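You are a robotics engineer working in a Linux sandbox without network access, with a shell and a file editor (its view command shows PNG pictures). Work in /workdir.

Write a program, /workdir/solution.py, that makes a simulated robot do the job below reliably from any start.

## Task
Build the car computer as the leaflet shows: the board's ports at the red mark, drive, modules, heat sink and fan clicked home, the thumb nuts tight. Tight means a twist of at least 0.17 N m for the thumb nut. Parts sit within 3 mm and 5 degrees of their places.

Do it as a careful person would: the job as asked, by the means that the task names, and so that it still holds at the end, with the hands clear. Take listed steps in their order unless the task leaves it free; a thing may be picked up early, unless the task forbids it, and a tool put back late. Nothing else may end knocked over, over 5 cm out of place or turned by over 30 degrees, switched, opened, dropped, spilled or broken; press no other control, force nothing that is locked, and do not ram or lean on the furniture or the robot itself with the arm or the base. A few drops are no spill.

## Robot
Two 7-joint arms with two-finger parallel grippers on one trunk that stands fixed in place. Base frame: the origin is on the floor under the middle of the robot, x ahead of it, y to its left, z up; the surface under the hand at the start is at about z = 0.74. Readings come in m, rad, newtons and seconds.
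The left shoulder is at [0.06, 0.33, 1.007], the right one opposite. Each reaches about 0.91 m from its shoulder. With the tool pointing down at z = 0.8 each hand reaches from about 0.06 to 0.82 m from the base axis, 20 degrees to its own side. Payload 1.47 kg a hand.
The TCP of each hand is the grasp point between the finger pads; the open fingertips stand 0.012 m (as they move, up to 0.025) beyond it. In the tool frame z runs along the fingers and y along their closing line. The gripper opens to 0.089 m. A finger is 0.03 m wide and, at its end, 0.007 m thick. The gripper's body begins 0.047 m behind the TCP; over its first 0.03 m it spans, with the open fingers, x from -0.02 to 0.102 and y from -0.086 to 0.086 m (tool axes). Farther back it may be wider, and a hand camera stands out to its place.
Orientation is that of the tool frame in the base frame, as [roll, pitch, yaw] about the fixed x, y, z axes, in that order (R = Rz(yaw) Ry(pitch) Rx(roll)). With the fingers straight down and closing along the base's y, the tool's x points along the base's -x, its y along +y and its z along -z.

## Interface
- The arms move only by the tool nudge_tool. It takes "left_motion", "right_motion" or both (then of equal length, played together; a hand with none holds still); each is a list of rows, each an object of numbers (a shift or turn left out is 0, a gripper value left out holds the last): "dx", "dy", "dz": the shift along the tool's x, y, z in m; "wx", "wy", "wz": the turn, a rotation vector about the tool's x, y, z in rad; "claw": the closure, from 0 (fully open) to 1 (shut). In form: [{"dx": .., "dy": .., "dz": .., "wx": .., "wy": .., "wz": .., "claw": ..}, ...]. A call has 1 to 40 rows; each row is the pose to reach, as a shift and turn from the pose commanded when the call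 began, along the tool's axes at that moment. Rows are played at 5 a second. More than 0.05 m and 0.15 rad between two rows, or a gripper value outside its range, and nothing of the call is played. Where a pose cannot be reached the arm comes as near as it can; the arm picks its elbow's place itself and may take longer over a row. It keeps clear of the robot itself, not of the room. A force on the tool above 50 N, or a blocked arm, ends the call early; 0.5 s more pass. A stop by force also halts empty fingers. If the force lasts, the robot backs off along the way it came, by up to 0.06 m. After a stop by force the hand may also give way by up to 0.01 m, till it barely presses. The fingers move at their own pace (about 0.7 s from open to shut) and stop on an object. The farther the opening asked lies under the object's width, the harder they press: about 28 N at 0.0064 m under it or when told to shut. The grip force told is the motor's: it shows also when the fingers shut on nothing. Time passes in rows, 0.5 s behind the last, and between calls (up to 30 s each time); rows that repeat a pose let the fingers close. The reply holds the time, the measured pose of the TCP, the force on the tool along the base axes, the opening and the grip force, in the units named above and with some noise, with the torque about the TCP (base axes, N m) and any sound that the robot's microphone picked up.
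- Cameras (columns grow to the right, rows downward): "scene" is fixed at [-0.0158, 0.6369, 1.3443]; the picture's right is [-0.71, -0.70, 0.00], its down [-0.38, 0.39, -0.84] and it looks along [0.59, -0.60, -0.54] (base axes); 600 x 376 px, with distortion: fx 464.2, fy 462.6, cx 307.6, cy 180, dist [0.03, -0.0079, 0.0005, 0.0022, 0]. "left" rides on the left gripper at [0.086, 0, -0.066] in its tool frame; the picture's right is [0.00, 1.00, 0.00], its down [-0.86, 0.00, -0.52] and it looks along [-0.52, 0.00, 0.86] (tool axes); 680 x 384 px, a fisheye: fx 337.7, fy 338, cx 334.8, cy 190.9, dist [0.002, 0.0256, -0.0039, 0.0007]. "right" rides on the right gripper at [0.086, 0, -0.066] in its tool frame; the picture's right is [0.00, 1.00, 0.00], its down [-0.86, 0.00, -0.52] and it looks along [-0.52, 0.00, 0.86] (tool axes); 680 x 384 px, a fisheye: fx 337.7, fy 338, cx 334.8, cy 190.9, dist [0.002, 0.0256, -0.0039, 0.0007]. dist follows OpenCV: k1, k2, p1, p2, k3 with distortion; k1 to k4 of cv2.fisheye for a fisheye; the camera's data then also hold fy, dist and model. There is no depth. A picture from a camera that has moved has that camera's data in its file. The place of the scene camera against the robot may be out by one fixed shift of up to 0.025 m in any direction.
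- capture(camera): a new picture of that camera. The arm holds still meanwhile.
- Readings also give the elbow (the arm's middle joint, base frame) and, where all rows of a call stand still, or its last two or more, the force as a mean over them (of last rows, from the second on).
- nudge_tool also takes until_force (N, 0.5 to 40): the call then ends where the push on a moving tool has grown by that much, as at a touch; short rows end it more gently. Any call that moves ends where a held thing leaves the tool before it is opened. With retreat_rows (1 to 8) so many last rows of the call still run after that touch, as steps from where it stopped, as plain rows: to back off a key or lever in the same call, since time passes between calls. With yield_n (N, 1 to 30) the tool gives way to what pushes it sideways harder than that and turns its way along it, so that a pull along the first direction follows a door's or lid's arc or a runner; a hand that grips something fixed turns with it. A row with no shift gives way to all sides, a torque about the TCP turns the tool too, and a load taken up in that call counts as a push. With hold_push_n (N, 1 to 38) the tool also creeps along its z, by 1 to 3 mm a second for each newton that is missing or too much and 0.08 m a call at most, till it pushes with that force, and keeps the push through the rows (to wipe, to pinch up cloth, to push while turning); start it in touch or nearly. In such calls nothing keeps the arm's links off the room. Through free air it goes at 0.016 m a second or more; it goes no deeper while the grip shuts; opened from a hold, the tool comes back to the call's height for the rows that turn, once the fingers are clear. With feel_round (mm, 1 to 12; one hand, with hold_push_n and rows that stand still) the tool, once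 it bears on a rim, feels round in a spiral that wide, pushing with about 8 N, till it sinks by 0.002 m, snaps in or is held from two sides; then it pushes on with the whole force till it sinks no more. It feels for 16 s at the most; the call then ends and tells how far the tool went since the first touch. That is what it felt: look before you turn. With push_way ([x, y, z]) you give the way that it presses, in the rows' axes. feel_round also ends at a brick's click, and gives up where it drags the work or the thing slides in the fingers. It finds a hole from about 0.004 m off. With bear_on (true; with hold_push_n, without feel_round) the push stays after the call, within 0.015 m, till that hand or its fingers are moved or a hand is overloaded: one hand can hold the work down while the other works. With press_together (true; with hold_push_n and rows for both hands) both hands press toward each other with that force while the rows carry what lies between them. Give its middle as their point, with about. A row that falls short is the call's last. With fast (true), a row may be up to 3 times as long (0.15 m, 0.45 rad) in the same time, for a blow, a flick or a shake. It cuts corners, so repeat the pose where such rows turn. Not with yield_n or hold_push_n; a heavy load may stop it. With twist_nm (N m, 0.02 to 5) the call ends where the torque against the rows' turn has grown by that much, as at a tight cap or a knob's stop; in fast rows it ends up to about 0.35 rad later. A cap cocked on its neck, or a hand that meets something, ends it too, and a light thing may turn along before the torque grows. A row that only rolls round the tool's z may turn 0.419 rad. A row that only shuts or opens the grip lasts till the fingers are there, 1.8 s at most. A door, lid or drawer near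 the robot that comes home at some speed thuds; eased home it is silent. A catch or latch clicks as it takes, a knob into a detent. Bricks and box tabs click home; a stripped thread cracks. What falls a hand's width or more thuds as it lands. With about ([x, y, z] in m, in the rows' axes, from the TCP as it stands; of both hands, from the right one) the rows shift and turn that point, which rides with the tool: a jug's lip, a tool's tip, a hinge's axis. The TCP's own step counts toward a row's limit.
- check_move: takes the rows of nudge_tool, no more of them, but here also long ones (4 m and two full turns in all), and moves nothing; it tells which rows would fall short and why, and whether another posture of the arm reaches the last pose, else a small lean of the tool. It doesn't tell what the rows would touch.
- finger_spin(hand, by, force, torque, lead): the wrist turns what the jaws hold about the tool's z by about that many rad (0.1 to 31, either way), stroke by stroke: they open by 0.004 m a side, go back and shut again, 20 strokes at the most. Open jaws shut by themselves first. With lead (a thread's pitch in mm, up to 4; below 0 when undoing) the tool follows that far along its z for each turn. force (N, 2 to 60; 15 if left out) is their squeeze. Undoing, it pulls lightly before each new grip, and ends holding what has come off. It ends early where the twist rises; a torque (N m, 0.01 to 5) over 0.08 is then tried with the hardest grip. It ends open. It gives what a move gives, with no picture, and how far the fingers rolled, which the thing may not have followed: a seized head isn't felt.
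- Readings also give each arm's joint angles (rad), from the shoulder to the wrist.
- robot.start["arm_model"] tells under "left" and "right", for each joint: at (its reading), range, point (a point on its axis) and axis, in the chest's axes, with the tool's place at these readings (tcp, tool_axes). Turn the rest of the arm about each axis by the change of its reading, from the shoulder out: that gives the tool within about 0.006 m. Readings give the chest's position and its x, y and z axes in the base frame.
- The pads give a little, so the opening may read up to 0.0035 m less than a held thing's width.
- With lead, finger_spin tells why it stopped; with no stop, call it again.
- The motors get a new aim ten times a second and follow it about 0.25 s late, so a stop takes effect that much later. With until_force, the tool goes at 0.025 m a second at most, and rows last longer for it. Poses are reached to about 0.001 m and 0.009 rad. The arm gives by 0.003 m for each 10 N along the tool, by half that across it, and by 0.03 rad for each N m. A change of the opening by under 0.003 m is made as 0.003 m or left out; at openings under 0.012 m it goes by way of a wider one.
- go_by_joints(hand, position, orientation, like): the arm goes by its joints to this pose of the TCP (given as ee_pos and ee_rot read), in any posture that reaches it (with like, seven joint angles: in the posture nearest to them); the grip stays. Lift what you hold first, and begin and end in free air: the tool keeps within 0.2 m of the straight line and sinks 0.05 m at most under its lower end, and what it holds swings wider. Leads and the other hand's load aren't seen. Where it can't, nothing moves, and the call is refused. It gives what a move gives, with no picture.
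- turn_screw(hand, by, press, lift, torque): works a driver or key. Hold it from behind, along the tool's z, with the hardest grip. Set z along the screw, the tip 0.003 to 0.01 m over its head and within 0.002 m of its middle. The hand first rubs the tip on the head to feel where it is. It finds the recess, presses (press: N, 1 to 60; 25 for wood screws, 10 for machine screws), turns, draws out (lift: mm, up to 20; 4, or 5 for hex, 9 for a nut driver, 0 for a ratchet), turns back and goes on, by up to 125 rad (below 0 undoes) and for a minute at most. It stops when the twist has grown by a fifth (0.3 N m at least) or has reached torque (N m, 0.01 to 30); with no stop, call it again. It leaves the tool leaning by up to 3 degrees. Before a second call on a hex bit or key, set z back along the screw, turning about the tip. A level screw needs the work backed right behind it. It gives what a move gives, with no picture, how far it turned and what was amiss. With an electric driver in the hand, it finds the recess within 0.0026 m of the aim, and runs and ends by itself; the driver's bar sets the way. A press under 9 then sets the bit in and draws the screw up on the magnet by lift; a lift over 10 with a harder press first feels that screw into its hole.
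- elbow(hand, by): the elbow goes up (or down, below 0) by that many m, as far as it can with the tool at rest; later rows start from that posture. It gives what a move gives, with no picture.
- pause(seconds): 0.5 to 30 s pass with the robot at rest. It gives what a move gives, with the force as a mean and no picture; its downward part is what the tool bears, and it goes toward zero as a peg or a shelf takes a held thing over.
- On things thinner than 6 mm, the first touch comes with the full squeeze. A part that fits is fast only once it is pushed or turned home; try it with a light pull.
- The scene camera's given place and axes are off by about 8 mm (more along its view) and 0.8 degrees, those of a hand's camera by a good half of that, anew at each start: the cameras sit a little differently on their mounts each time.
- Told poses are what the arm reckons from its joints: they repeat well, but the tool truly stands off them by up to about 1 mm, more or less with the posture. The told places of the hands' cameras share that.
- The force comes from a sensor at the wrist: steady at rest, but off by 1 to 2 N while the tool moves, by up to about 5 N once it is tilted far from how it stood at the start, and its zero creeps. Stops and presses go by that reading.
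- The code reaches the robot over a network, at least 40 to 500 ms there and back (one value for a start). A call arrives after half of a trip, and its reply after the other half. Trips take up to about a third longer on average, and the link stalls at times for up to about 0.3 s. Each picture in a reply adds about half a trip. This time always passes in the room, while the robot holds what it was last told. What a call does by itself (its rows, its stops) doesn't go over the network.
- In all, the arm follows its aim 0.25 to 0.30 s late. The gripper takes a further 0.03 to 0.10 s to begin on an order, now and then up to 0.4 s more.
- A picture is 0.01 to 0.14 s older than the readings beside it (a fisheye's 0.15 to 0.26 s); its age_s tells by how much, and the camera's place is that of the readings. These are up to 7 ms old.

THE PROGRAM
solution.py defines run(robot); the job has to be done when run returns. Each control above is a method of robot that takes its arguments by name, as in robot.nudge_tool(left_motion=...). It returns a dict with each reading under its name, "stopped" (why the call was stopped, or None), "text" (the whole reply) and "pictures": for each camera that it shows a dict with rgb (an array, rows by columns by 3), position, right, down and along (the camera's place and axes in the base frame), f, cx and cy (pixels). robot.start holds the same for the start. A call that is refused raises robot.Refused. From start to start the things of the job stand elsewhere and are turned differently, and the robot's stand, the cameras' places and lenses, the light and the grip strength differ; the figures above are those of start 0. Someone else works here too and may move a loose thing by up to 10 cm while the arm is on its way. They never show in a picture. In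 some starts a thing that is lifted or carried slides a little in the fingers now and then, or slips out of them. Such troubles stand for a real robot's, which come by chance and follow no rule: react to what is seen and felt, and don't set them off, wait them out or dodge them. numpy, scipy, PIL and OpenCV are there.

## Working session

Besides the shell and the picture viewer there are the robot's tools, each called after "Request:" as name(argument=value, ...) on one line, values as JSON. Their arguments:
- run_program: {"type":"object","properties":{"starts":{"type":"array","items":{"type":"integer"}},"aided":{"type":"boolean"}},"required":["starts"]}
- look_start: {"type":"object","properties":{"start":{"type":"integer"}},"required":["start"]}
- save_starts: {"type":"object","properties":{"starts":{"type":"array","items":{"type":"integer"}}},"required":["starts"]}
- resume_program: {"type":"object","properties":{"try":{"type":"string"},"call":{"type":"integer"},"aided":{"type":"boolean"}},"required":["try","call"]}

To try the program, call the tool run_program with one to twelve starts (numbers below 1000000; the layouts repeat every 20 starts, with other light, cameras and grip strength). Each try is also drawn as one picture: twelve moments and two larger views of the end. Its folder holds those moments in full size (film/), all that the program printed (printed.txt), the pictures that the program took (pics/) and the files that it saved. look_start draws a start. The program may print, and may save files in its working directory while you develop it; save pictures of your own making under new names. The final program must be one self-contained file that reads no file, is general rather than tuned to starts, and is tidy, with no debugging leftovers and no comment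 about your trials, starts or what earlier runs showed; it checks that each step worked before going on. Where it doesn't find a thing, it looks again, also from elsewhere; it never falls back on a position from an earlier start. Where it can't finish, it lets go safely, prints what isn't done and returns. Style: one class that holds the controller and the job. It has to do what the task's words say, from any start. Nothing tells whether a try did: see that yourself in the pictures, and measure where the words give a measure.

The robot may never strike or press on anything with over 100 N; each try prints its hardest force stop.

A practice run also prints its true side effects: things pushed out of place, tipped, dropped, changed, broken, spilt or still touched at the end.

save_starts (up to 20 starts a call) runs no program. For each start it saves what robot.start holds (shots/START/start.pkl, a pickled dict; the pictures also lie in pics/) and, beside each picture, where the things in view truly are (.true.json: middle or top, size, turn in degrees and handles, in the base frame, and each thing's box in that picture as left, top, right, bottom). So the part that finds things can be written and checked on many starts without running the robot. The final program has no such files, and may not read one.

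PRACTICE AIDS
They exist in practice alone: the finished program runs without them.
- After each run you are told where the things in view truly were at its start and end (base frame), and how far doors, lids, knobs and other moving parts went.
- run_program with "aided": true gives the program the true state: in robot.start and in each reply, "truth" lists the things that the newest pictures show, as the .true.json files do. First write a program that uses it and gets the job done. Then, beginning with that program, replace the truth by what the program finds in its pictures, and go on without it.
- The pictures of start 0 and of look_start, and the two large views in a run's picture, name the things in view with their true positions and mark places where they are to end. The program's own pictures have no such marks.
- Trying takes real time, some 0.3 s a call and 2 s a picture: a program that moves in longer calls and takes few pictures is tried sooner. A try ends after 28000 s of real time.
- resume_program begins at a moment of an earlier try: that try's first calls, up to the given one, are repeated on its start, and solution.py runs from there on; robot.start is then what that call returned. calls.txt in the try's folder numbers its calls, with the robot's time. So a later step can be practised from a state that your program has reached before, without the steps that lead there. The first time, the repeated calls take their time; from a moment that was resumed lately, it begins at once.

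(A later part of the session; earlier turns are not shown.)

```bash
cd /workdir && cat src/c2_hand.py src/d_sight.py src/e_find.py
```

```text
# ---------------------------------------------------------------- the gripper, in the tool's frame

MOUNT = pose([0.0864, 0, -0.0664], [-0.426, -0.426, 1.5284])
MOUNT_SPREAD = np.array([0.005, 0.005, 0.010, 0.008, 0.008, 0.008])
VIEW_SPREAD = np.array([0.0003, 0.0003, 0.0003, 0.0013, 0.0013, 0.0013])


@functools.lru_cache(maxsize=64)
def finger_shape(opening):
    side, tip = opening / 2 / MM, tip_length(opening) / MM
    return make_shape(both_ways(box("black", -14.6, 15, side + 0.15, side + 7.6, tip - 26, tip - 2.2)
                                + box(None, -17, 17, side - 2, side + 30, tip - 60, tip - 25.9)
                                + box(None, -11, 16, side + 7.6, side + 30, tip - 26, tip - 7)), spacing=1.5)


@functools.lru_cache(maxsize=64)
def gripper_shape(opening):
    """What hides the view of the hand's own camera."""
    side, tip = opening / 2 / MM, tip_length(opening) / MM
    return make_shape(both_ways(box(None, -17, 17, side - 0.3, side + 9, tip - 42, tip + 1)
                                + box(None, -11, 11, side + 2, side + 16, tip - 50, tip - 4)
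                                + box(None, -14, 14, side - 6, side + 46, tip - 90, tip - 38)))


@functools.lru_cache(maxsize=64)
def hull_shape(opening):
    """The room that the gripper and the wrist take up."""
    side, tip = opening / 2 / MM, tip_length(opening) / MM
    finger = box("black", -15, 15, side, side + 7.6, tip - 40, tip)
    for out, behind in ((13, 8), (22, 30), (33, 42), (46, 52)):
        finger += box("black", -10, 10, side + 7, side + out, tip - behind - 36, tip - behind)
    return make_shape(both_ways(finger) + box("black", -22, 27, -54, 54, -75, -47) + box("black", -54, 39, -54, 54, -150, -70)
                      + box("black", 27, 106, -17, 17, -100, -53) + rod("black", 0, 0, 50, -290, -150), spacing=4)


# ---------------------------------------------------------------- fitting shapes to pictures

# How each colour differs from what lies around it, in the logarithms of red, green and blue.
CONTRAST = dict(red=(1, -1, 0), green=(-1, 1, 0), blue=(-1, 0, 1), yellow=(0.3, 0.7, -1), grey=(-1.5, 0, 1.5),
                glass=(-2.5, 0, 2.5), black=(-0.3, -0.2, 0), white=(0.2, 0, 0.3), bright=(0.2, 0, 0.3),
                brown=(0, -1, 0), pale=(0, 1, 0))


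def make_view(picture, tool, eye, opening):
    rgb = picture["rgb"].astype(np.float32)
    return SimpleNamespace(image=cv2.GaussianBlur(rgb, (0, 0), 0.6), tool=tool, eye=eye, opening=opening,
                           focal=np.array([picture["f"], picture["fy"]]), dist=np.array(picture["dist"]),
                           centre=np.array([picture["cx"], picture["cy"]]))


def hidden(blockers, origin, points):
    """Which points lie behind one of the blockers, given as shapes with their poses."""
    result = np.zeros(len(points), bool)
    for shape, place in blockers:
        back = invert(place)
        start = carry(back, origin)
        rays = carry(back, points) - start
        far, rays = np.linalg.norm(rays, axis=1), unit(rays)
        middle, radius = shape.middle - start, shape.radius
        near = np.flatnonzero(middle @ middle - np.maximum(rays @ middle, 0) ** 2 < radius ** 2)
        result[near] |= ray_depths(shape, start, rays[near]).min(1) < far[near] - 1.5 * MM
    return result


def in_picture(view, pixels, border=4):
    return np.all((pixels > border) & (pixels < np.array(view.image.shape[1::-1]) - 1 - border), axis=-1)


def visible_edges(shape, place, view, blockers):
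    """The points of the shape's outline that the view should show, and how their pixels move with them."""
    camera = camera_of(view)
    to_camera = invert(camera) @ place
    origin = invert(to_camera)[:3, 3]
    index, points, tangents, outward = contour(shape, origin)
    owner, far = shape.owner[index], np.linalg.norm(points - origin, axis=1)
    inner = ray_depths(shape, origin, unit(points - outward * 0.05 * MM - origin))
    outer = ray_depths(shape, origin, unit(points + outward * far[:, None] * 0.002 - origin))
    nearest = outer.min(1)
    behind = shape.colours[outer.argmin(1)]
    merged = np.isfinite(nearest) & ((behind == shape.colours[owner]) | (behind == ""))
    pixels = to_pixels(view, carry(to_camera, points))
    keep = (inner.min(1) > inner[np.arange(len(owner)), owner] - 0.1 * MM) & np.isfinite(inner.min(1))
    keep &= ~merged & (nearest > far - 4 * MM) & in_picture(view, pixels)
    keep[keep] = ~hidden(blockers, camera[:3, 3], carry(place, points[keep]))
    points, pixels = points[keep], pixels[keep]
    slopes = (to_pixels(view, carry(to_camera, points[:, None] + 1e-5 * np.eye(3))) - pixels[:, None]) / 1e-5
    along = unit(np.einsum("nk,nkj->nj", tangents[keep], slopes))
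    across = along[:, ::-1] * [1, -1]
    across *= np.sign(np.einsum("nk,nkj,nj->n", outward[keep], slopes, across))[:, None]
    return SimpleNamespace(owner=owner[keep], points=points, pixels=pixels, along=along, across=across,
                           slope=np.einsum("nkj,nj->nk", slopes, across), to_camera=to_camera)


def match_edges(shape, edges, view, reach):
    """For each outline point, how many pixels outward the best edge of the picture lies, and how clear it is."""
    steps = np.arange(-reach - 2, reach + 2.01, 0.5)
    grid = (edges.pixels[:, None, None] + edges.across[:, None, None] * steps[:, None, None]
            + edges.along[:, None, None] * np.array([-1.2, 0, 1.2])[:, None])
    profile = sample(view.image, grid).mean(2)
    steep = np.linalg.norm(profile[:, 2:] - profile[:, :-2], axis=2)
    wanted = np.array([CONTRAST.get(colour, (0, 0, 0)) for colour in shape.colours])[edges.owner]
    fall = np.einsum("nsc,nc->ns", np.log((profile[:, :-6] + 8) / (profile[:, 6:] + 8)), wanted)
    right_way = np.where(wanted.any(1)[:, None], np.clip(fall / 0.15, 0, 1), 0.6)
    before, here, after = steep[:, 1:-3], steep[:, 2:-2], steep[:, 3:-1]
    clear = (here >= before) * (here > after) * right_way * np.clip((here - 2) / (here + 4), 0, 1)
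    best = np.argmax(clear * np.exp(-0.5 * (steps[3:-3] / (0.6 * reach)) ** 2), axis=1)
    pick = np.arange(len(best)), best
    bend = np.minimum(before[pick] - 2 * here[pick] + after[pick], -1e-6)
    return steps[3:-3][best] + np.clip(0.25 * (before[pick] - after[pick]) / bend, -0.3, 0.3), clear[pick]


def leverage(edges, to_frame):
    """How the edge points move in the picture when the shape shifts and turns in a given frame."""
    slope = edges.slope @ to_frame[:3, :3].T
    return np.c_[slope, np.cross(carry(to_frame, edges.points), slope)]


def fit(shape, place, views, spread, reaches=(6, 4, 3, 2, 2), blockers=(), expected=None, calibrate=False):
    """Move a shape till its outline lies on the edges of the pictures.

    spread says how far it may be from the expected pose, along and about its own axes. Each view may be
    a little off its told pose. With calibrate the camera's mount is fitted too, with the fingers' help.
    """
    expected = place if expected is None else expected
    eye, count = views[0].eye, len(views)
    spreads = np.r_[spread, MOUNT_SPREAD if calibrate else np.full(6, 1e-8), np.tile(VIEW_SPREAD, count)]
    if count == 1:
        spreads[12:] = 1e-8
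    errors = np.zeros((count, 6))
    for reach in reaches:
        slopes, gaps, clarity = [np.zeros((0, len(spreads)))], [[]], [[]]
        for k, view in enumerate(views):
            error = view.tool @ pose(errors[k, :3], errors[k, 3:]) @ invert(view.tool)
            terms = [(shape, error @ place, [(gripper_shape(view.opening), view.tool), *blockers])]
            for body, at, others in terms + calibrate * [(finger_shape(view.opening), view.tool, [])]:
                edges = visible_edges(body, at, view, others)
                gap, clear = match_edges(body, edges, view, reach)
                slope = np.zeros((len(gap), len(spreads)))
                slope[:, 6:12] = -leverage(edges, edges.to_camera)
                if body is shape:
                    slope[:, :6] = leverage(edges, np.eye(4))
                    slope[:, 12 + 6 * k:18 + 6 * k] = leverage(edges, invert(view.tool) @ at)
                slopes, gaps, clarity = slopes + [slope], gaps + [gap], clarity + [clear]
        slope, gap, clear = np.vstack(slopes) * spreads, np.concatenate(gaps), np.concatenate(clarity)
        pull = np.r_[twist(invert(place) @ expected), calibrate * twist(invert(eye.mount) @ MOUNT), -errors.ravel()]
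        step = np.zeros(len(spreads))
        for width in (0.6 * reach, 0.4 * reach, 0.3 * reach, 0.25 * reach):
            weight = 2 * clear / (1 + ((slope @ step - gap) / width) ** 2)
            firmness = slope.T @ (slope * weight[:, None]) + np.eye(len(spreads))
            step = np.linalg.solve(firmness, slope.T @ (weight * gap) + pull / spreads)
        agree = (np.abs(slope @ step - gap) < 1.0) * np.clip(clear / 0.4, 0, 1)
        step *= spreads
        place, errors = place @ pose(step[:3], step[3:6]), errors + step[12:].reshape(count, 6)
        if calibrate:
            eye.mount = eye.mount @ pose(step[6:9], step[9:12])
    doubt = (np.sqrt(np.diag(np.linalg.inv(firmness))) * spreads)[:6]
    return SimpleNamespace(pose=place, match=agree.sum() / (len(agree) + 5), count=len(agree), doubt=doubt)


# ---------------------------------------------------------------- finding things by their colours

# A colour is a set of bounds: weights on lightness, redness and blueness against the table's wood, and the least sum.
COOL, WARM, PALE, DEEP, LIGHT, DARK = (0, -1, 1), (0, 1, -1), (0, 1, 1), (0, -1, -1), (0.5, 0, 0), (-0.5, 0, 0)
COLOURS = dict(
    red=[((0, 1, 0.5), 0.33)], green=[(DEEP, 0.18), (COOL, 0.1)], yellow=[(DEEP, 0.2), (WARM, 0.3)],
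    blue=[(COOL, 0.75), ((0, 0, 1), 0.42)], grey=[(COOL, 0.28), (WARM, -0.75), (PALE, -0.12)],
    glass=[(COOL, 0.12), (WARM, -0.42), (PALE, -0.12), (DARK, 0.0), (LIGHT, -0.45)],
    white=[(COOL, 0.15), (WARM, -0.6), (PALE, -0.12), (LIGHT, -0.25)], black=[(DARK, 0.35), (COOL, 0.05)],
    ivory=[(COOL, 0.08), (WARM, -0.6), (PALE, -0.12), (LIGHT, -0.35)],
    metal=[(COOL, 0.12), (WARM, -0.7), (PALE, -0.15)], chip=[(DARK, 0.42)],
    brown=[(WARM, -0.15), (COOL, -0.4), (DARK, 0.1), ((0, 2, 2), 0.06)],
    bare=[(WARM, -0.15), ((0, -2, -2), -0.06), (LIGHT, -0.35)],
    wood=[(WARM, -0.15), (COOL, -0.5), (PALE, -0.17), (DEEP, -0.27)])
KEY_COLOUR = dict(chassis="grey", drive="blue", board="green", power="yellow", memory="green", sink="black",
                  fan="blue", spacer="red", cover="glass", nut="yellow")
ON_SIDE = [spin(x=np.pi / 2), spin(x=-np.pi / 2)]
RESTS = dict(power=ON_SIDE, memory=[spin(y=np.pi / 2)], spacer=ON_SIDE[:1], nut=[ON_SIDE[0], spin(x=0.8), spin(x=np.pi)],
             fan=ON_SIDE[:1], sink=ON_SIDE[:1] + [spin(y=np.pi / 2)])
ROUND = ("spacer", "nut")
MODULES = ("power", "memory")
TABLE = 0.74
CELL = 0.004


def tones(view):
    logs = np.log(cv2.GaussianBlur(view.image, (0, 0), 0.8) + 8)
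    return np.dstack([logs[..., 1], logs[..., 0] - logs[..., 1], logs[..., 2] - logs[..., 1]])


def learn_wood(view):
    """Note how the bare table looks to this camera."""
    tone = tones(view)[::4, ::4].reshape(-1, 3)
    tone = tone[(np.abs(tone[:, 1] - 0.23) < 0.12) & (np.abs(tone[:, 2] + 0.35) < 0.15)]
    if len(tone) > 2000 or not view.eye.wood:
        view.eye.wood.append(np.median(tone[tone[:, 0] >= np.percentile(tone[:, 0], 60)], axis=0))


def colour_maps(view, colours, blockers):
    """How well each pixel shows each colour; a last layer tells where the view is free."""
    tone = tones(view) - np.median(view.eye.wood, axis=0).astype(np.float32)
    layers = [np.min([np.clip((tone @ np.float32(w) - least) / 0.16 + 0.5, 0, 1) for w, least in COLOURS[c]], axis=0)
              for c in colours]
    rows, columns = tone.shape[:2]
    pixels = np.stack(np.meshgrid(np.arange(2, columns, 4), np.arange(2, rows, 4)), -1)
    camera = camera_of(view)
    rays = to_rays(view, pixels.reshape(-1, 2)) @ camera[:3, :3].T
    covered = hidden([(gripper_shape(view.opening), view.tool), *blockers], camera[:3, 3], camera[:3, 3] + 2 * rays)
    free = cv2.resize(cv2.erode((~covered).reshape(pixels.shape[:2]).astype(np.float32), None), (columns, rows))
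    free[[0, -1]] = free[:, [0, -1]] = 0
    return np.dstack([layer * free for layer in layers] + [free])


@functools.lru_cache(maxsize=None)
def probes(kind):
    """Points on a thing's faces with their normals, colours and weights."""
    shape, random, found = SHAPES[kind], np.random.default_rng(1), {}
    for colour, is_round, low, high in zip(shape.colours, shape.round, shape.low, shape.high):
        half = (high - low) / 2
        areas = np.prod(half) / half
        axis = random.choice(3, 300, p=areas / areas.sum())
        normals = np.eye(3)[axis] * random.choice([-1, 1], (300, 1))
        points = np.where(normals != 0, normals, random.uniform(-0.92, 0.92, (300, 3)))
        if is_round:
            normals[axis < 2] = points[axis < 2] = unit(points[axis < 2] * [1, 1, 0])
            points[axis < 2, 2] = random.uniform(-0.92, 0.92, np.sum(axis < 2))
        keep = np.hypot(*points.T[:2]) < (1.01 if is_round else 2)
        points = (low + high) / 2 + points * half
        keep &= clearance(shape, points + 0.6 * MM * normals) > 0.59 * MM
        keep &= (normals[:, 2] > -0.5) | (kind in RESTS)
        if colour in COLOURS:
            found.setdefault(colour, []).extend(np.c_[points, normals][keep])
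    share = {colour: 60 if colour == KEY_COLOUR[kind] else 24 for colour in found}
    rows = np.vstack([random.permutation(found[colour])[:share[colour]] for colour in found])
    layer = np.concatenate([[k] * min(share[colour], len(found[colour])) for k, colour in enumerate(found)])
    return SimpleNamespace(points=rows[:, :3], normals=rows[:, 3:], layer=layer, colours=[*found, "wood"])


def lowest(shape, places):
    """Height of the shape's lowest point in each pose."""
    slope, half = places[..., 2, None, :3], (shape.high - shape.low) / 2
    flat = np.where(shape.round, np.hypot(slope[..., 0], slope[..., 1]) * half[:, 0],
                    np.sum(np.abs(slope[..., :2]) * half[:, :2], -1))
    depth = np.sum(slope * (shape.low + half), -1) - flat - np.abs(slope[..., 2]) * half[:, 2]
    return places[..., 2, 3] + depth.min(-1)


def colour_score(kind, places, views, maps, detail=1.0):
    """For each pose, how well the pictures show the thing's colours there, and its ground around it."""
    shape, probe = SHAPES[kind], probes(kind)
    turns, origins = places[:, :3, :3].transpose(0, 2, 1), places[:, None, :3, 3]
    angles = (np.arange(24) + 0.5) * np.pi / 12
    ring = np.c_[np.cos(angles), np.sin(angles), 0 * angles]
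    if kind in RESTS:
        ring = shape.middle[None] @ turns + origins + ring * (shape.radius + 6 * MM)
        ring[..., 2] = lowest(shape, places)[:, None]
    else:
        half = shape.half + 10 * MM
        ring = (shape.middle * [1, 1, 0] + half * ring / np.abs(ring).max(1, keepdims=True)) @ turns + origins
    points = np.concatenate([probe.points @ turns + origins, ring], 1).astype(np.float32)
    normals = np.concatenate([probe.normals @ turns, np.broadcast_to(UP, ring.shape)], 1)
    layer = np.r_[probe.layer, [len(probe.colours) - 1] * 24]
    shown = seen = 0
    for view, layers in zip(views, maps):
        facing = np.clip(3 * np.sum(normals * unit(camera_of(view)[:3, 3] - points), -1), 0, 1)
        column, row = np.clip(np.rint(project(view, points)), 0, np.array(layers.shape[1::-1]) - 1).astype(int).T
        shown, seen = shown + facing * layers[row.T, column.T, layer], seen + facing * layers[row.T, column.T, -1]
    groups = np.eye(len(probe.colours))[layer]
    share = shown @ groups / (seen @ groups + 0.15 * groups.sum(0))
    key = probe.colours.index(KEY_COLOUR[kind])
    weights = np.full(len(probe.colours), detail)
    weights[[key, -1]] = 2, 1.5
    return (np.exp(np.log(share + 0.15) @ weights / weights.sum()) - 0.15) * np.minimum(1, 4 * share[:, key])


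def jiggle(places, pivot, scale, random):
    """Copies of the poses, shifted and turned at random about a point of the thing."""
    steps = random.normal(size=(len(places), 6)) * scale
    moved = places.copy()
    moved[:, :3, :3] = Rotation.from_rotvec(steps[:, 3:]).as_matrix() @ places[:, :3, :3]
    moved[:, :3, 3] += steps[:, :3] + (places - moved)[:, :3, :3] @ pivot
    return moved


def propose(kind, views, maps, region):
    """Likely poses of a thing, the best first, with its middle and its foot between the region's two corners."""
    shape, probe, random = SHAPES[kind], probes(kind), np.random.default_rng(len(views))
    key, pivot, size = probe.colours.index(KEY_COLOUR[kind]), shape.middle, 2 * shape.radius
    rests, (low, high), loose = np.array([np.eye(4)] * 2 + RESTS.get(kind, [])), region, kind != "chassis"

    def score(places, detail):
        spots = np.c_[(places[:, :3, :3] @ pivot + places[:, :3, 3])[:, :2], lowest(shape, places)]
        outside = np.abs(np.clip(spots, low - 0.002, high + 0.002) - spots).sum(1)
        return colour_score(kind, places, views, maps, detail) - 20 * outside

    seeds = []
    for view, layers in zip(views, maps):
        pixels = np.argwhere(layers[..., key] > 0.6)[:, ::-1]
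        spots = on_level(view, pixels, (low[2] + high[2]) / 2)[:, :2]
        border = size / 2 + high[2] - low[2]
        keep = np.all((spots > low[:2] - border) & (spots < high[:2] + border), 1)
        if keep.sum() > 3:
            _, cell, crowd = np.unique(spots[keep] // size @ [1, 1000], return_inverse=True, return_counts=True)
            odds, count = 1 / np.maximum(crowd[cell], 20), 6000 // len(views)
            places = jiggle(rests[random.integers(len(rests), size=count)], pivot, [0, 0, 0, 0, 0, 100], random)
            places[:, 2, 3] += random.uniform(low[2], high[2], count) - lowest(shape, places)
            anchors = np.einsum("nij,nj->ni", places[:, :3, :3], random.choice(probe.points[probe.layer == key], count))
            chosen = random.choice(pixels[keep], count, p=odds / odds.sum())
            places[:, :3, 3] = on_level(view, chosen, places[:, 2, 3] + anchors[:, 2]) - anchors
            seeds.append(places)
    if not seeds:
        return []
    places = np.concatenate(seeds)
    scores = score(places, 0.3)
    scale = np.array([0.1 * size, 0.1 * size, 0.004 * loose, 0.12 * loose, 0.12 * loose, 0.25])
    for shrink, count in zip((1, 0.7, 0.5, 0.4, 0.3, 0.2, 0.15, 0.1), (24, 24, 16, 16, 12, 12, 12, 12)):
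        best = places[distinct(places, scores, pivot, 0.3 * size, count)]
        brood = jiggle(np.repeat(best, 50, axis=0), pivot, scale * shrink, random)
        places = np.concatenate([brood] + [best @ spin(z=k * np.pi / 2) for k in range(4)])
        scores = score(places, 1.3 - shrink)
    best = distinct(places, scores, pivot, 0.3 * size, 8)
    return [places[k] for k in best if scores[k] > max(0.15, 0.6 * scores.max())]


def distinct(places, scores, pivot, apart, count):
    """Indices of the best poses; of those near one another only a few, and only if they are turned differently."""
    middles, scores, chosen = places[:, :3, :3] @ pivot + places[:, :3, 3], scores.copy(), []
    for _ in range(count):
        k = int(np.argmax(scores))
        close = np.linalg.norm(middles - middles[k], axis=1) < apart
        alike = np.sum(places[:, :3, :3] * places[k, :3, :3], (1, 2)) > 2.5
        scores[close] -= 0.12
        scores[close & alike] = -np.inf
        chosen.append(k)
    return chosen


def at_rest(kind, place, rests):
    """The poses near this one in which a thing lies on the table, a mat or its rails in one of the given ways."""
    ups, up = [rest[2, :3] for rest in rests], place[2, :3]
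    if kind in ROUND:
        ups = [np.r_[unit(up[:2] + 1e-6) * np.hypot(*other[:2]), other[2]] for other in ups]
    middle = carry(place, SHAPES[kind].middle)
    place = shift(*middle) @ swing(place[:3, :3] @ max(ups, key=up.dot), UP) @ shift(*-middle) @ place
    foot = lowest(SHAPES[kind], place) - TABLE
    return [shift(z=height - foot) @ place for height in (0, 0.008, 0.017) if abs(height - foot) < 0.007]


def fit_level(kind, place, views, blockers, reaches):
    """Fit a thing that can only slide and turn on the level."""
    axes = place[2, :3] ** 2
    spread = np.r_[0.0006 * axes + 0.01 * (1 - axes), 0.2 * axes + 0.004 * (1 - axes)]
    return fit(SHAPES[kind], place, views, spread, reaches, blockers)


def measure(kind, place, views, blockers, reaches=(6, 4, 3, 2, 2)):
    """Fit a loose thing; it is taken to be at rest on a level, unless the pictures say otherwise."""
    free = fit(SHAPES[kind], place, views, [0.01, 0.01, 0.01, 0.2, 0.2, 0.2], reaches, blockers)
    starts = at_rest(kind, free.pose, [np.eye(4), *RESTS.get(kind, [])])
    if tilt(free.pose) > 0.1:
        starts += at_rest(kind, place, [np.eye(4)])
    feet = [np.r_[carry(start, SHAPES[kind].middle)[:2], lowest(SHAPES[kind], start) + 2 * MM] for start in starts]
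    starts = [start for start, foot in zip(starts, feet) if distance_from(blockers, foot[None]) > 0]
    free.match *= 0.93
    return max([free] + [fit_level(kind, start, views, blockers, reaches) for start in starts], key=lambda r: r.match)


def detect(kind, views, region, others, ground, hints=()):
    """The ways in which the views may show a thing of this kind among the others, the best first."""
    maps = [colour_maps(view, probes(kind).colours, others) for view in views]

    def rate(place):
        result = measure(kind, place, views, others + ground, (8, 6, 4, 3, 2, 2))
        result.score = result.match * np.sqrt(max(colour_score(kind, result.pose[None], views, maps)[0], 0))
        return result

    results = sorted(map(rate, [*hints, *propose(kind, views, maps, region)]), key=lambda result: -result.score)
    if kind in MODULES:
        lengthwise = np.eye(3)[SHAPES[kind].half.argmax()]
        results += [rate(result.pose @ shift(*step * MM * lengthwise)) for result in results[:2] for step in (-15, -7, 7, 15)]
    return sorted(results, key=lambda result: -result.score)


def from_above(views, colours, points):
    """How well the views show each of the colours at a grid of points; zero where none of them sees it."""
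    seen = sum(sample(colour_maps(view, colours, []), project(view, points)) for view in views)
    return np.moveaxis(seen[..., :-1] / (seen[..., -1:] + 0.1), -1, 0)


def level_grid(middle, reach, height):
    steps = np.arange(-reach, reach + CELL / 2, CELL)
    return np.dstack(np.broadcast_arrays(middle[0] + steps[:, None], middle[1] + steps, height))


def find_patch(views, colour, size, middle):
    """The pose of a rectangle of this colour and size on the bare table, near the middle and facing the robot."""
    points = level_grid(middle, 0.4, TABLE + 0.007)
    inside, outside = from_above(views, [colour, "bare"], points)
    cells = np.rint(np.array(size[::-1]) / CELL / 2).astype(int) * 2 + 1
    found, count = [], len(points)
    for yaw in np.arange(-24, 25, 1.5):
        turn = cv2.getRotationMatrix2D((count // 2, count // 2), -yaw, 1)
        turned = cv2.warpAffine(inside - outside, turn, (count, count))
        small, large = (cv2.boxFilter(turned, -1, (cells + more).tolist(), normalize=False) for more in (0, 12))
        near = (2 * small - large)[count // 4:-count // 4, count // 4:-count // 4]
        row, column = np.array(np.unravel_index(near.argmax(), near.shape)) + count // 4 - count // 2
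        found.append((near.max(), shift(*middle[:2], TABLE) @ spin(z=np.radians(yaw)) @ shift(row * CELL, column * CELL)))
    return max(found, key=lambda entry: entry[0])[1]


def find_corner(views, middle):
    """The table's near right corner, where its bare wood ends at the floor and at the wall."""
    points = level_grid(middle, 0.7, TABLE)
    bare, = from_above(views, ["bare"], points)
    corner = []
    for axis, first, last, breadth in ((0, -0.4, -0.12, 0.35), (1, -0.68, -0.42, 0.15)):
        along, across = np.moveaxis(points[..., axis] - middle[axis], axis, 0)[:, 0], np.abs(points[..., 1 - axis] - middle[1 - axis])
        profile = np.mean(bare, axis=1 - axis, where=across < breadth)
        rise = np.convolve(profile, [1] * 4 + [0] + [-1] * 4, "same") * (along > first) * (along < last)
        corner.append(middle[axis] + along[rise.argmax()])
    return corner
```

```bash
cd /workdir && cat src/e2_grips.py src/f1_move.py src/f2_see.py
```

```text
def fins_along_y(place, views):
    """The heat sink's pose, turned so that its fins run along its y axis."""
    steps = np.arange(-0.016, 0.016, 0.0005)
    points = carry(place, np.dstack(np.broadcast_arrays(steps[:, None], steps, 0.017)))
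    tops = np.log([sample(view.image, project(view, points)).sum(2) + 20 for view in views])
    ripple_x, ripple_y = (np.abs(np.diff(tops.mean(axis), axis=1)).sum() for axis in (2, 1))
    return place if ripple_x > ripple_y else place @ spin(z=np.pi / 2)


# ---------------------------------------------------------------- ways to hold the parts

# Pairs of faces for the fingers: how much worse they are than the best, their middle (x, y), the axis across them,
# their distance, half their breadth, and the heights between which the pads may lie.
FACES = dict(
    chassis=[(0, x, 0, 1, 62, 14, 10.7, 15.7) for x in (-29, 29)]
    + [(7, x, y, axis, 5.8, 0.5, 62, 87) for x, y in POSTS for axis in (0, 1)],
    drive=[(0, 0, 0, 1, 54, 38, 1, 10), (2, 0, 0, 0, 78, 26, 1, 10)],
    board=[(0, 0, 46, 1, 18, 28, 7.8, 18), (1, 0, 46, 0, 57.6, 9, 3, 18), (2, -18, 3, 0, 52, 26, 2.6, 6.7),
           (1, -5, -44, 1, 16, 25, 2.6, 8.8), (1, 36, 0, 0, 10, 37, 2.6, 8.8)],
    power=[(0, 0, 0, 1, 10, 22, 8.8, 28), (3, 0, 0, 0, 44, 4, 1, 28), (3, 0, 0, 0, 44, 4, 9, 32)],
    memory=[(0, 0, 0, 0, 3.6, 30, 10, 25), (3, 0, 0, 1, 68, 2, 10, 30)],
    sink=[(0, 0, 0, 0, 46, 22, 6, 18), (1, 0, 0, 1, 46, 22, 6, 18)],
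    fan=[(0, 0, 0, 0, 40, 20, 4.5, 12)],
    spacer=[(0, 0, 0, 1, 14, 0.5, 18, 42), (1.5, 0, 0, 1, 14, 0.5, 1, 41)],
    cover=[(0, 0, 0, 1, 12, 23, 6, 22), (1, 0, 0, 0, 48, 6, 6, 22)],
    nut=[(0, 0, 0, 1, 25, 0.5, 4, 15)])
SYMMETRY = dict(chassis=1, drive=1, board=1, power=2, memory=2, sink=2, fan=4, spacer=12, cover=2, nut=12)
LEANS = np.arange(-15, 17) * np.pi / 16


def alike(kind, place):
    """All the poses in which a thing looks as it does in this one."""
    if kind in ROUND and 0.05 < tilt(place) < 3.1:
        place = place @ spin(z=np.arctan2(-place[2, 0], place[2, 1]))
    ends = [place] + [place @ shift(z=0.042) @ spin(x=np.pi)] * (kind == "spacer")
    return [end @ spin(z=2 * np.pi * k / SYMMETRY[kind]) for end in ends for k in range(SYMMETRY[kind])]


def slant(tool):
    """How far the fingers are from pointing down."""
    return np.pi - tilt(tool)


@functools.lru_cache(maxsize=2048)
def lay_pads(face, yaw, lean, floors):
    """The tool's pose on a pair of faces, as deep as the floors allow; these are planes in the thing's frame."""
    cost, x, y, axis, width, breadth, low, high = face
    middle, turn, steps = np.array([x, y, (low + high) / 2]) * MM, fingers_down(yaw, lean), np.linspace(-1, 1, 7)
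    spots = np.array([a * breadth * np.eye(3)[1 - axis] + b * (high - low) / 2 * UP for a in steps for b in steps])
    spots = spots * MM @ turn[:3, :3]
    tips = np.stack(np.meshgrid(np.arange(-14, 15, 2) if lean else 0, 0, np.arange(-12, 25, 0.2)), -1).reshape(-1, 3) * MM
    inside = np.minimum(tips[:, 2:] - spots[:, 2], 0.015 - np.abs(tips[:, :1] - spots[:, 0]))
    corners = np.array(list(itertools.product((-15, 15), (-width / 2 - 8, width / 2 + 8), [0]))) * MM
    corners, floors = middle + carry(turn, tips[:, None] + corners), np.array([(0, 0, 1, low * MM - 1e-6), *floors])
    free = np.all(corners @ floors[:, :3].T >= floors[:, 3], axis=(1, 2))
    best = np.argmax(free * (1 + np.clip(inside, 0, 0.008).mean(1) - 0.01 * np.abs(tips).sum(1)))
    hold, depth = shift(*middle) @ turn @ shift(*tips[best] - tip_length(width * MM) * UP), inside[best].max() * free[best]
    return dict(hold=hold, width=width * MM, middle=middle, depth=depth, cost=cost + 6 * max(1 - depth / 0.01, 0) ** 2)


def grips(kind, place, goals, slants):
    """The ways to take a thing so that it can be held at some of the goals, with the fingers slanting no more than given."""
    def floor(at, spare):
        return (*at[2, :3].round(3), round(lowest(SHAPES[kind], at) - at[2, 3] + spare, 4))

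    found, starts = [], alike(kind, place)
    for face, lean, half_turns in itertools.product(FACES[kind], LEANS, range(1 + (SYMMETRY[kind] == 1))):
        yaw = (half_turns + (1 - face[3]) / 2) * np.pi
        turn = fingers_down(yaw, lean)
        ends = [goal for goal in goals if slant(goal @ turn) < slants[1]]
        for start in starts if ends else ():
            depth = np.inf
            for spare in (0.8 * MM, 2.6 * MM) if slant(start @ turn) < slants[0] else ():
                grip = SimpleNamespace(**lay_pads(face, yaw, lean, (floor(start, spare), floor(ends[0], spare))), start=start, ends=ends)
                if 2.4 * MM < grip.depth < depth:
                    grip.cost += 8 * slant(ends[0] @ turn) * (slants[1] < 1)
                    found.append(grip)
                    depth = grip.depth
    return found


def strain(arm, tool):
    """How awkward a pose is for the arm."""
    across = max(-arm.side * tool[1, 3], 0)
    stretch = max(0.03 - spare_reach(arm, tool), 0)
    return 100 * stretch + 4 * across + 1.5 * (wrist_roll(arm, tool) / np.pi) ** 4 + 2 * slant(tool) ** 2


# ---------------------------------------------------------------- the robot and its job

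ROW_KEYS = ("dx", "dy", "dz", "wx", "wy", "wz")
PARKING = dict(left=shift(0.30, 0.47, 1.03) @ fingers_down(1.6), right=shift(0.30, -0.33, 1.03) @ fingers_down(-1.6))
HOVER = 0.045
OVER_POSTS = TABLE + 0.1
STEEP = (1.05, 1.25)
# How much wider than a thing the jaws open and how far they keep from others, from roomy to tight.
ROOM = ((0.014, 0.005), (0.008, 0.0025), (0.005, 0.001))
# How many there are of each part, and the score at which the pictures are taken to show one.
STOCK = dict(board=(1, 0.4), drive=(1, 0.45), fan=(1, 0.45), sink=(1, 0.42), cover=(1, 0.35), spacer=(4, 0.5),
             nut=(4, 0.42), memory=(1, 0.3), power=(1, 0.15))
# The leaflet's steps: the part, what it goes onto, its seat on that, and how far over the seat it begins to enter.
STEPS = ([("drive", "chassis", (0, 0, 9.5), 6.2), ("board", "chassis", (0, 0, 29), 58.5),
          ("power", "board", (-5, -44, 2), 6.8), ("memory", "board", (36, 0, 2), 6.8),
          ("sink", "board", (-18, 3, 4), 2.7), ("fan", "sink", (0, 0, 15), 3)]
         + [("spacer", "chassis", (x, y, 31), 56.7) for x, y in POSTS] + [("cover", "chassis", (0, 0, 73), 14.7)]
         + [("nut", "chassis", (x, y, 77), 10.7) for x, y in POSTS])
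CLICKING = ("drive", "power", "memory", "sink", "fan")
NUT_TORQUE = 0.22


class Builder:
    """Drives the two arms, keeps track of where everything is, and builds the computer.

    A step that fails raises RuntimeError; the part is then looked for again and the step is repeated.
    """

    def __init__(self, robot):
        self.robot, self.state, self.clicked = robot, robot.start, False
        chest = np.array(robot.start["chest position"])
        self.arms = {hand: make_arm(robot.start["arm_model"][hand], chest) for hand in HANDS}
        self.eyes = {hand: SimpleNamespace(mount=MOUNT, wood=[]) for hand in HANDS}
        self.offsets = {hand: np.zeros(3) for hand in HANDS}
        self.things, self.mats, self.drawn = [], [], np.zeros(3)
        self.room = self.add("room", shift(0.2, -0.5, TABLE))
        self.chassis = self.add("chassis", shift(0.55, 0, TABLE))

    # ------------------------------------------------------------ where things are

    def add(self, kind, place):
        """Note a thing. Its holder is None, a hand or the thing that it is built onto; at is its pose on that."""
        thing = SimpleNamespace(identity=object(), kind=kind, shape=SHAPES[kind], holder=None, at=place)
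        self.things.append(thing)
        return thing

    def place_of(self, thing):
        if thing is None:
            return np.eye(4)
        return self.tool(thing) if thing in HANDS else self.place_of(thing.holder) @ thing.at

    def middle_of(self, thing):
        return carry(self.place_of(thing), thing.shape.middle)

    def put(self, thing, place, holder):
        thing.holder, thing.at = holder, invert(self.place_of(holder)) @ place

    def obstacles(self, *apart):
        return [(thing.shape, self.place_of(thing)) for thing in self.things
                if thing.holder not in HANDS and thing not in apart]

    def held(self, hand):
        return next((thing for thing in self.things if thing.holder == hand), None)

    def loose(self, kinds=STOCK):
        return [thing for thing in self.things if thing.kind in kinds and thing.holder is None]

    def mounted(self):
        return [thing for thing in self.things if thing.holder not in (None, *HANDS)]

    # ------------------------------------------------------------ moving

    def call(self, control, **arguments):
        """Use one of the robot's controls, and tell why it stopped, if it did."""
        try:
            self.state = getattr(self.robot, control)(**arguments)
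        except self.robot.Refused as refusal:
            raise RuntimeError(f"{control} was refused: {refusal}") from refusal
        self.clicked |= "snap" in self.state["text"]
        return self.state["stopped"]

    def tool(self, hand):
        turn = Rotation.from_euler("xyz", self.state[hand + "_ee_rot"]).as_matrix()
        return pose(self.state[hand + "_ee_pos"] + self.offsets[hand], turn)

    def opening(self, hand):
        return self.state[hand + "_gripper_width"]

    def play(self, hand, rows, **options):
        stopped = self.call("nudge_tool", **{hand + "_motion": rows}, **options)
        load = self.held(hand)
        if load and self.opening(hand) < load.grip.width / 2:
            raise RuntimeError(f"the {load.kind} has slipped out of the fingers")
        return stopped

    def move(self, hand, goal, step=0.03, **options):
        """Move along a straight line, in rows of about that length."""
        way = twist(invert(self.tool(hand)) @ goal)
        count = int(np.clip(np.ceil(max(np.linalg.norm(way[:3]) / step, np.linalg.norm(way[3:]) / 0.12)), 1, 40))
        rows = [dict(zip(ROW_KEYS, (way * (k + 1) / count).tolist())) for k in range(count)]
        return self.play(hand, rows, **options)

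    def approach(self, hand, goal):
        """Move close to things, and stop at a touch."""
        if self.move(hand, goal, 0.01, until_force=6) and np.linalg.norm((goal - self.tool(hand))[:3, 3]) > 0.003:
            raise RuntimeError("the hand has met something on its way")

    def settle(self, hand, goal):
        """Correct the pose a few times, since the joints move in small steps."""
        for _ in range(5):
            miss = np.abs(twist(invert(self.tool(hand)) @ goal))
            if miss[:2].max() < 0.0003 and miss[2] < 0.0008 and miss[3:].max() < 0.004:
                break
            self.move(hand, goal)

    def push(self, hand, force, radius=0.0):
        """Push down with a force, giving way to the sides, either on the spot or while going round a circle."""
        axes = self.tool(hand)[:3, :3]
        angles = np.linspace(0, 2 * np.pi, 8 + int(radius / 0.00014))
        circle = np.c_[np.cos(angles), np.sin(angles), 0 * angles] * radius @ axes
        rows = [dict(zip(ROW_KEYS, point.tolist())) for point in circle] + [{}]
        self.play(hand, rows, hold_push_n=force, yield_n=4 if radius else 1, push_way=(-UP @ axes).tolist())

    def jaws(self, hand, opening):
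        self.play(hand, [dict(claw=float(np.clip(1 - opening / FULL_OPENING, 0, 1)))])

    def is_clear(self, hand, joints, margin, obstacles):
        """Whether gripper, load and arm keep their distance in this posture."""
        tool, points, _ = forward(self.arms[hand], joints)
        now = forward(self.arms[hand], self.state[hand + "_joint angles"])[1]
        wall = min(self.room.at[1, 3] + 0.07, now[:, 1].min() - 0.01)
        load = self.held(hand)
        bodies = [(hull_shape(round(self.opening(hand), 3)), tool)] + ([(load.shape, tool @ load.at)] if load else [])
        return points[:, 1].min() > wall and gap(bodies, obstacles, margin) >= margin

    def travel(self, hand, goal):
        """Go to a pose in free air: up, across by the joints, and down, no higher than the things in between demand."""
        if goal is not PARKING[hand]:
            self.park(HANDS[hand == "left"])
        arm, start, obstacles = self.arms[hand], self.tool(hand), self.obstacles()
        for height in TABLE + np.array([0.13, 0.16, 0.20, 0.25, 0.32]):
            up, over = raised(arm, start, height), raised(arm, goal, height)
            rises = up[2, 3] > start[2, 3] + 0.002
            first = posture(arm, up) if rises else np.array(self.state[hand + "_joint angles"])
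            last = posture(arm, over)
            if first is None or last is None:
                continue
            count = 4 + int(np.abs(last - first) @ [30, 30, 20, 20, 10, 10, 4])
            if all(self.is_clear(hand, joints, 0.014, obstacles) for joints in np.linspace(first, last, count)):
                break
        else:
            raise RuntimeError("there is no free way for the arm")
        stopped = rises and self.move(hand, up)
        stopped = stopped or self.call(
            "go_by_joints", hand=hand, position=(over[:3, 3] - self.offsets[hand]).tolist(), like=last.tolist(),
            orientation=Rotation.from_matrix(over[:3, :3]).as_euler("xyz").tolist())
        if stopped:
            raise RuntimeError(stopped)
        if over[2, 3] > goal[2, 3] + 0.002:
            self.approach(hand, goal)

    def park(self, hand):
        if np.linalg.norm((self.tool(hand) - PARKING[hand])[:3, 3]) > 0.03:
            self.travel(hand, PARKING[hand])

    # ------------------------------------------------------------ looking

    def shoot(self, hand):
        self.play(hand, [{}])
        picture = self.robot.capture(camera=hand)["pictures"][hand]
        return make_view(picture, self.tool(hand), self.eyes[hand], self.opening(hand))

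    def look(self, hand, point, distance, yaw, lean):
        """Aim the hand's camera at a point, as nearly as asked as the arm and the room allow, and take a picture."""
        obstacles = self.obstacles()
        for farther, more_yaw, more_lean in itertools.product(
                (0, 0.04, 0.1, 0.2), (0, 0.4, -0.4, 0.9, -0.9, np.pi), (0, 0.25, -0.25, 0.5, -0.5)):
            turn = fingers_down(yaw + more_yaw, lean + more_lean)
            tool = shift(*(point - carry(turn @ MOUNT, [0, 0, distance + farther]))) @ turn
            joints = posture(self.arms[hand], tool)
            if joints is not None and self.is_clear(hand, joints, 0.02, obstacles):
                self.travel(hand, tool)
                return self.shoot(hand)
        raise RuntimeError("the camera can't be brought to a place")

    def nearer_hand(self, point):
        return self.held("left") and "right" or self.held("right") and "left" or HANDS[int(point[1] < 0)]

    def survey(self, hand, point):
        """Three wide pictures of the table around a point."""
        if not self.held(hand) and self.opening(hand) < 0.08:
            self.jaws(hand, FULL_OPENING)
        views = [self.look(hand, point, 0.33, self.arms[hand].side * yaw, -0.25) for yaw in (4.7, 3.0, 0.9)]
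        for view in views:
            learn_wood(view)
        return views

    def region(self, middle, reach, height=0.0):
        """Two corners of the part of the table around a point."""
        low = np.maximum(middle[:2] - reach, self.room.at[:2, 3])
        return np.array([[*low, TABLE], [*(middle[:2] + reach), TABLE + height]])

    def chassis_places(self, views, reach):
        maps = [colour_maps(view, probes("chassis").colours, []) for view in views]
        return propose("chassis", views, maps, self.region(self.middle_of(self.chassis), reach))

    def calibrate(self, hand, views):
        """Fit the mount of the hand's camera on the chassis, which the given views show; tell where the hand sees it."""
        for least in (0.75, 0.7, 0.6, 0.5):
            self.chassis.at = (self.chassis_places(views, 0.3) + [self.chassis.at])[0]
            views = [self.look(hand, self.middle_of(self.chassis), 0.2, self.arms[hand].side * yaw, lean)
                     for yaw, lean in ((0.5, 0.2), (1.8, -0.1), (3.3, -0.25), (4.7, 0.15))]
            for view in views:
                learn_wood(view)
            for place in self.chassis_places(views, 0.1)[:4]:
                self.eyes[hand].mount = MOUNT
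                result = fit(self.chassis.shape, place, views, [0.01, 0.01, 0.01, 0.002, 0.002, 0.05],
                             (20, 14, 10, 6, 4, 3, 2, 2), calibrate=True)
                if result.match > least:
                    return result.pose, views
            self.eyes[hand].mount = MOUNT
            views = self.survey(hand, self.middle_of(self.chassis))
        raise RuntimeError("the chassis is not to be seen")

    def get_to_know(self):
        """Calibrate both cameras, and find the chassis, the mats, the leaflet, the table's corner and the parts."""
        views = [make_view(self.robot.start["pictures"][hand], self.tool(hand), self.eyes[hand], self.opening(hand))
                 for hand in HANDS]
        for view in views:
            learn_wood(view)
        close, wide, known = [], {}, None
        for hand in HANDS[::-1]:
            seen, views = self.calibrate(hand, views)
            self.offsets[hand][2] = TABLE - seen[2, 3]
            if known is not None and np.linalg.norm((known - seen)[:2, 3]) < 0.008:
                self.offsets[hand][:2] = (known - seen)[:2, 3]
            for view in views:
                view.tool = shift(*self.offsets[hand]) @ view.tool
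            known = self.chassis.at = shift(*seen[:3, 3] + self.offsets[hand]) @ spin(z=heading(seen))
            beside = known[:3, 3] + [0, 0.26 * self.arms[hand].side, 0]
            close, wide[hand], kind = close + views, self.survey(hand, beside), hand + "_mat"
            place = find_patch(wide[hand], "brown", 2 * SHAPES[kind].half[:2], beside)
            self.mats.append(self.add(kind, fit_level(kind, place, wide[hand], [], (8, 6, 4, 3, 2, 2)).pose))
        middle, views = (self.mats[0].at + self.mats[1].at)[:3, 3] / 2, wide["left"] + wide["right"]
        place = find_patch(close + views, "white", (0.03, 0.43), middle + [0.18, 0, 0]) @ shift(-0.019)
        self.add("leaflet", fit_level("leaflet", place @ spin(y=-LEAFLET_SLOPE), views, [], (14, 8, 6, 4, 3, 2, 2)).pose)
        self.room.at = shift(*find_corner(views, middle), TABLE)
        self.find_missing([(wide[hand], self.region(mat.at[:3, 3], 0.26, 0.017)) for hand, mat in zip(HANDS[::-1], self.mats)])

    def find_missing(self, areas, hints=()):
        """Look for the parts whose places are not known, in areas given by their views and their regions."""
        ground = [(mat.shape, mat.at) for mat in self.mats]
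        for kind, (count, least) in STOCK.items():
            for _ in range(min(count, 2)):
                if sum(thing.kind == kind for thing in self.things) == count:
                    break
                others, near = self.obstacles(self.room, *self.mats), [thing.at for thing in hints if thing.kind == kind]
                results = [result for views, region in areas for result in detect(kind, views, region, others, ground, near)]
                for result in sorted(results, key=lambda result: -result.score):
                    middle = carry(result.pose, SHAPES[kind].middle)
                    if (result.score > least and sum(thing.kind == kind for thing in self.things) < count
                            and lowest(SHAPES[kind], result.pose) > TABLE - 0.005
                            and distance_from(self.obstacles(self.room, *self.mats), middle[None]) > 0.003):
                        self.add(kind, result.pose)

    def take_stock(self, views, middle, reach, hints=()):
        """Measure the loose parts around a point anew, forget those that are gone, and look for the missing ones."""
        for thing in self.loose():
            if np.linalg.norm(self.middle_of(thing) - middle) < reach:
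                result = measure(thing.kind, thing.at, views, self.obstacles(thing, self.room))
                if result.match > 0.45:
                    thing.at = result.pose
                elif result.match < 0.25 and result.count > 30:
                    self.things.remove(thing)
        by_chassis = np.linalg.norm(self.middle_of(self.chassis) - middle) < 0.13
        self.find_missing([(views, self.region(middle, reach, 0.06 if by_chassis else 0.017))], hints)

    def look_round(self, point):
        """Bring what is known of the chassis and of the parts around a point up to date."""
        point = np.r_[point[:2], TABLE]
        views = self.survey(self.nearer_hand(point), point)
        if np.linalg.norm(self.middle_of(self.chassis) - point) < 0.2:
            results = []
            for place in [self.chassis.at] + self.chassis_places(views, 0.13):
                blockers = [(thing.shape, place @ invert(self.chassis.at) @ self.place_of(thing))
                            for thing in self.mounted() if thing.kind != "cover"]
                results.append(fit_level("chassis", place, views, blockers, (12, 8, 6, 4, 3, 2, 2)))
            self.chassis.at = max(results, key=lambda result: result.match).pose
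        self.take_stock(views, point, 0.22)

    def inspect(self, thing):
        """Look closely at a loose part from two sides; give the part that is there and the pictures."""
        middle = self.middle_of(thing)
        hand = self.nearer_hand(middle)
        arm = self.arms[hand]
        self.jaws(hand, FULL_OPENING)
        views = [self.look(hand, middle, 0.16 + thing.shape.radius, bearing(arm, middle) + arm.side * yaw, -0.15)
                 for yaw in (2.35, 3.92)]
        self.things.remove(thing)
        self.take_stock(views, middle, 0.1, [thing])
        found = min(self.loose([thing.kind]), key=lambda other: np.linalg.norm(self.middle_of(other) - middle), default=None)
        if found is None or np.linalg.norm(self.middle_of(found) - middle) > 0.03:
            raise RuntimeError(f"the {thing.kind} is not where it was")
        if found.kind == "sink":
            found.at = fins_along_y(found.at, views)
        return found, views

    def measure_load(self, view, load):
        """Measure how a part sits in the fingers; it can only have slid and turned between the pads."""
        across, place = load.at[1, :3] ** 2, view.tool @ load.at
        spread = np.r_[0.0002 * across + 0.003 * (1 - across), 0.1 * across + 0.004 * (1 - across)]
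        slid = fit(load.shape, place, [view], spread, (12, 8, 6, 4, 3, 2, 2), self.obstacles(self.room))
        kept = fit(load.shape, place, [view], np.minimum(spread, [0.0003] * 3 + [0.01] * 3), (3, 2, 2), self.obstacles(self.room))
        load.at = invert(view.tool) @ (slid if slid.match > kept.match + 0.08 else kept).pose

    def aim(self, hand, base):
        """Measure the part in the fingers and the thing that it goes onto, in the same picture."""
        view, load = self.shoot(hand), self.held(hand)
        self.measure_load(view, load)
        blockers = [(thing.shape, self.place_of(thing)) for thing in self.things
                    if thing not in (base, self.room) and thing.kind != "cover"]
        before = self.place_of(base)
        result = fit(base.shape, before, [view], [0.002, 0.002, 0.0007, 0.002, 0.002, 0.02], (10, 6, 4, 3, 2, 2), blockers)
        if result.match < 0.3:
            raise RuntimeError(f"the {base.kind} is not where it was")
        self.chassis.at = result.pose @ invert(before) @ self.chassis.at
```

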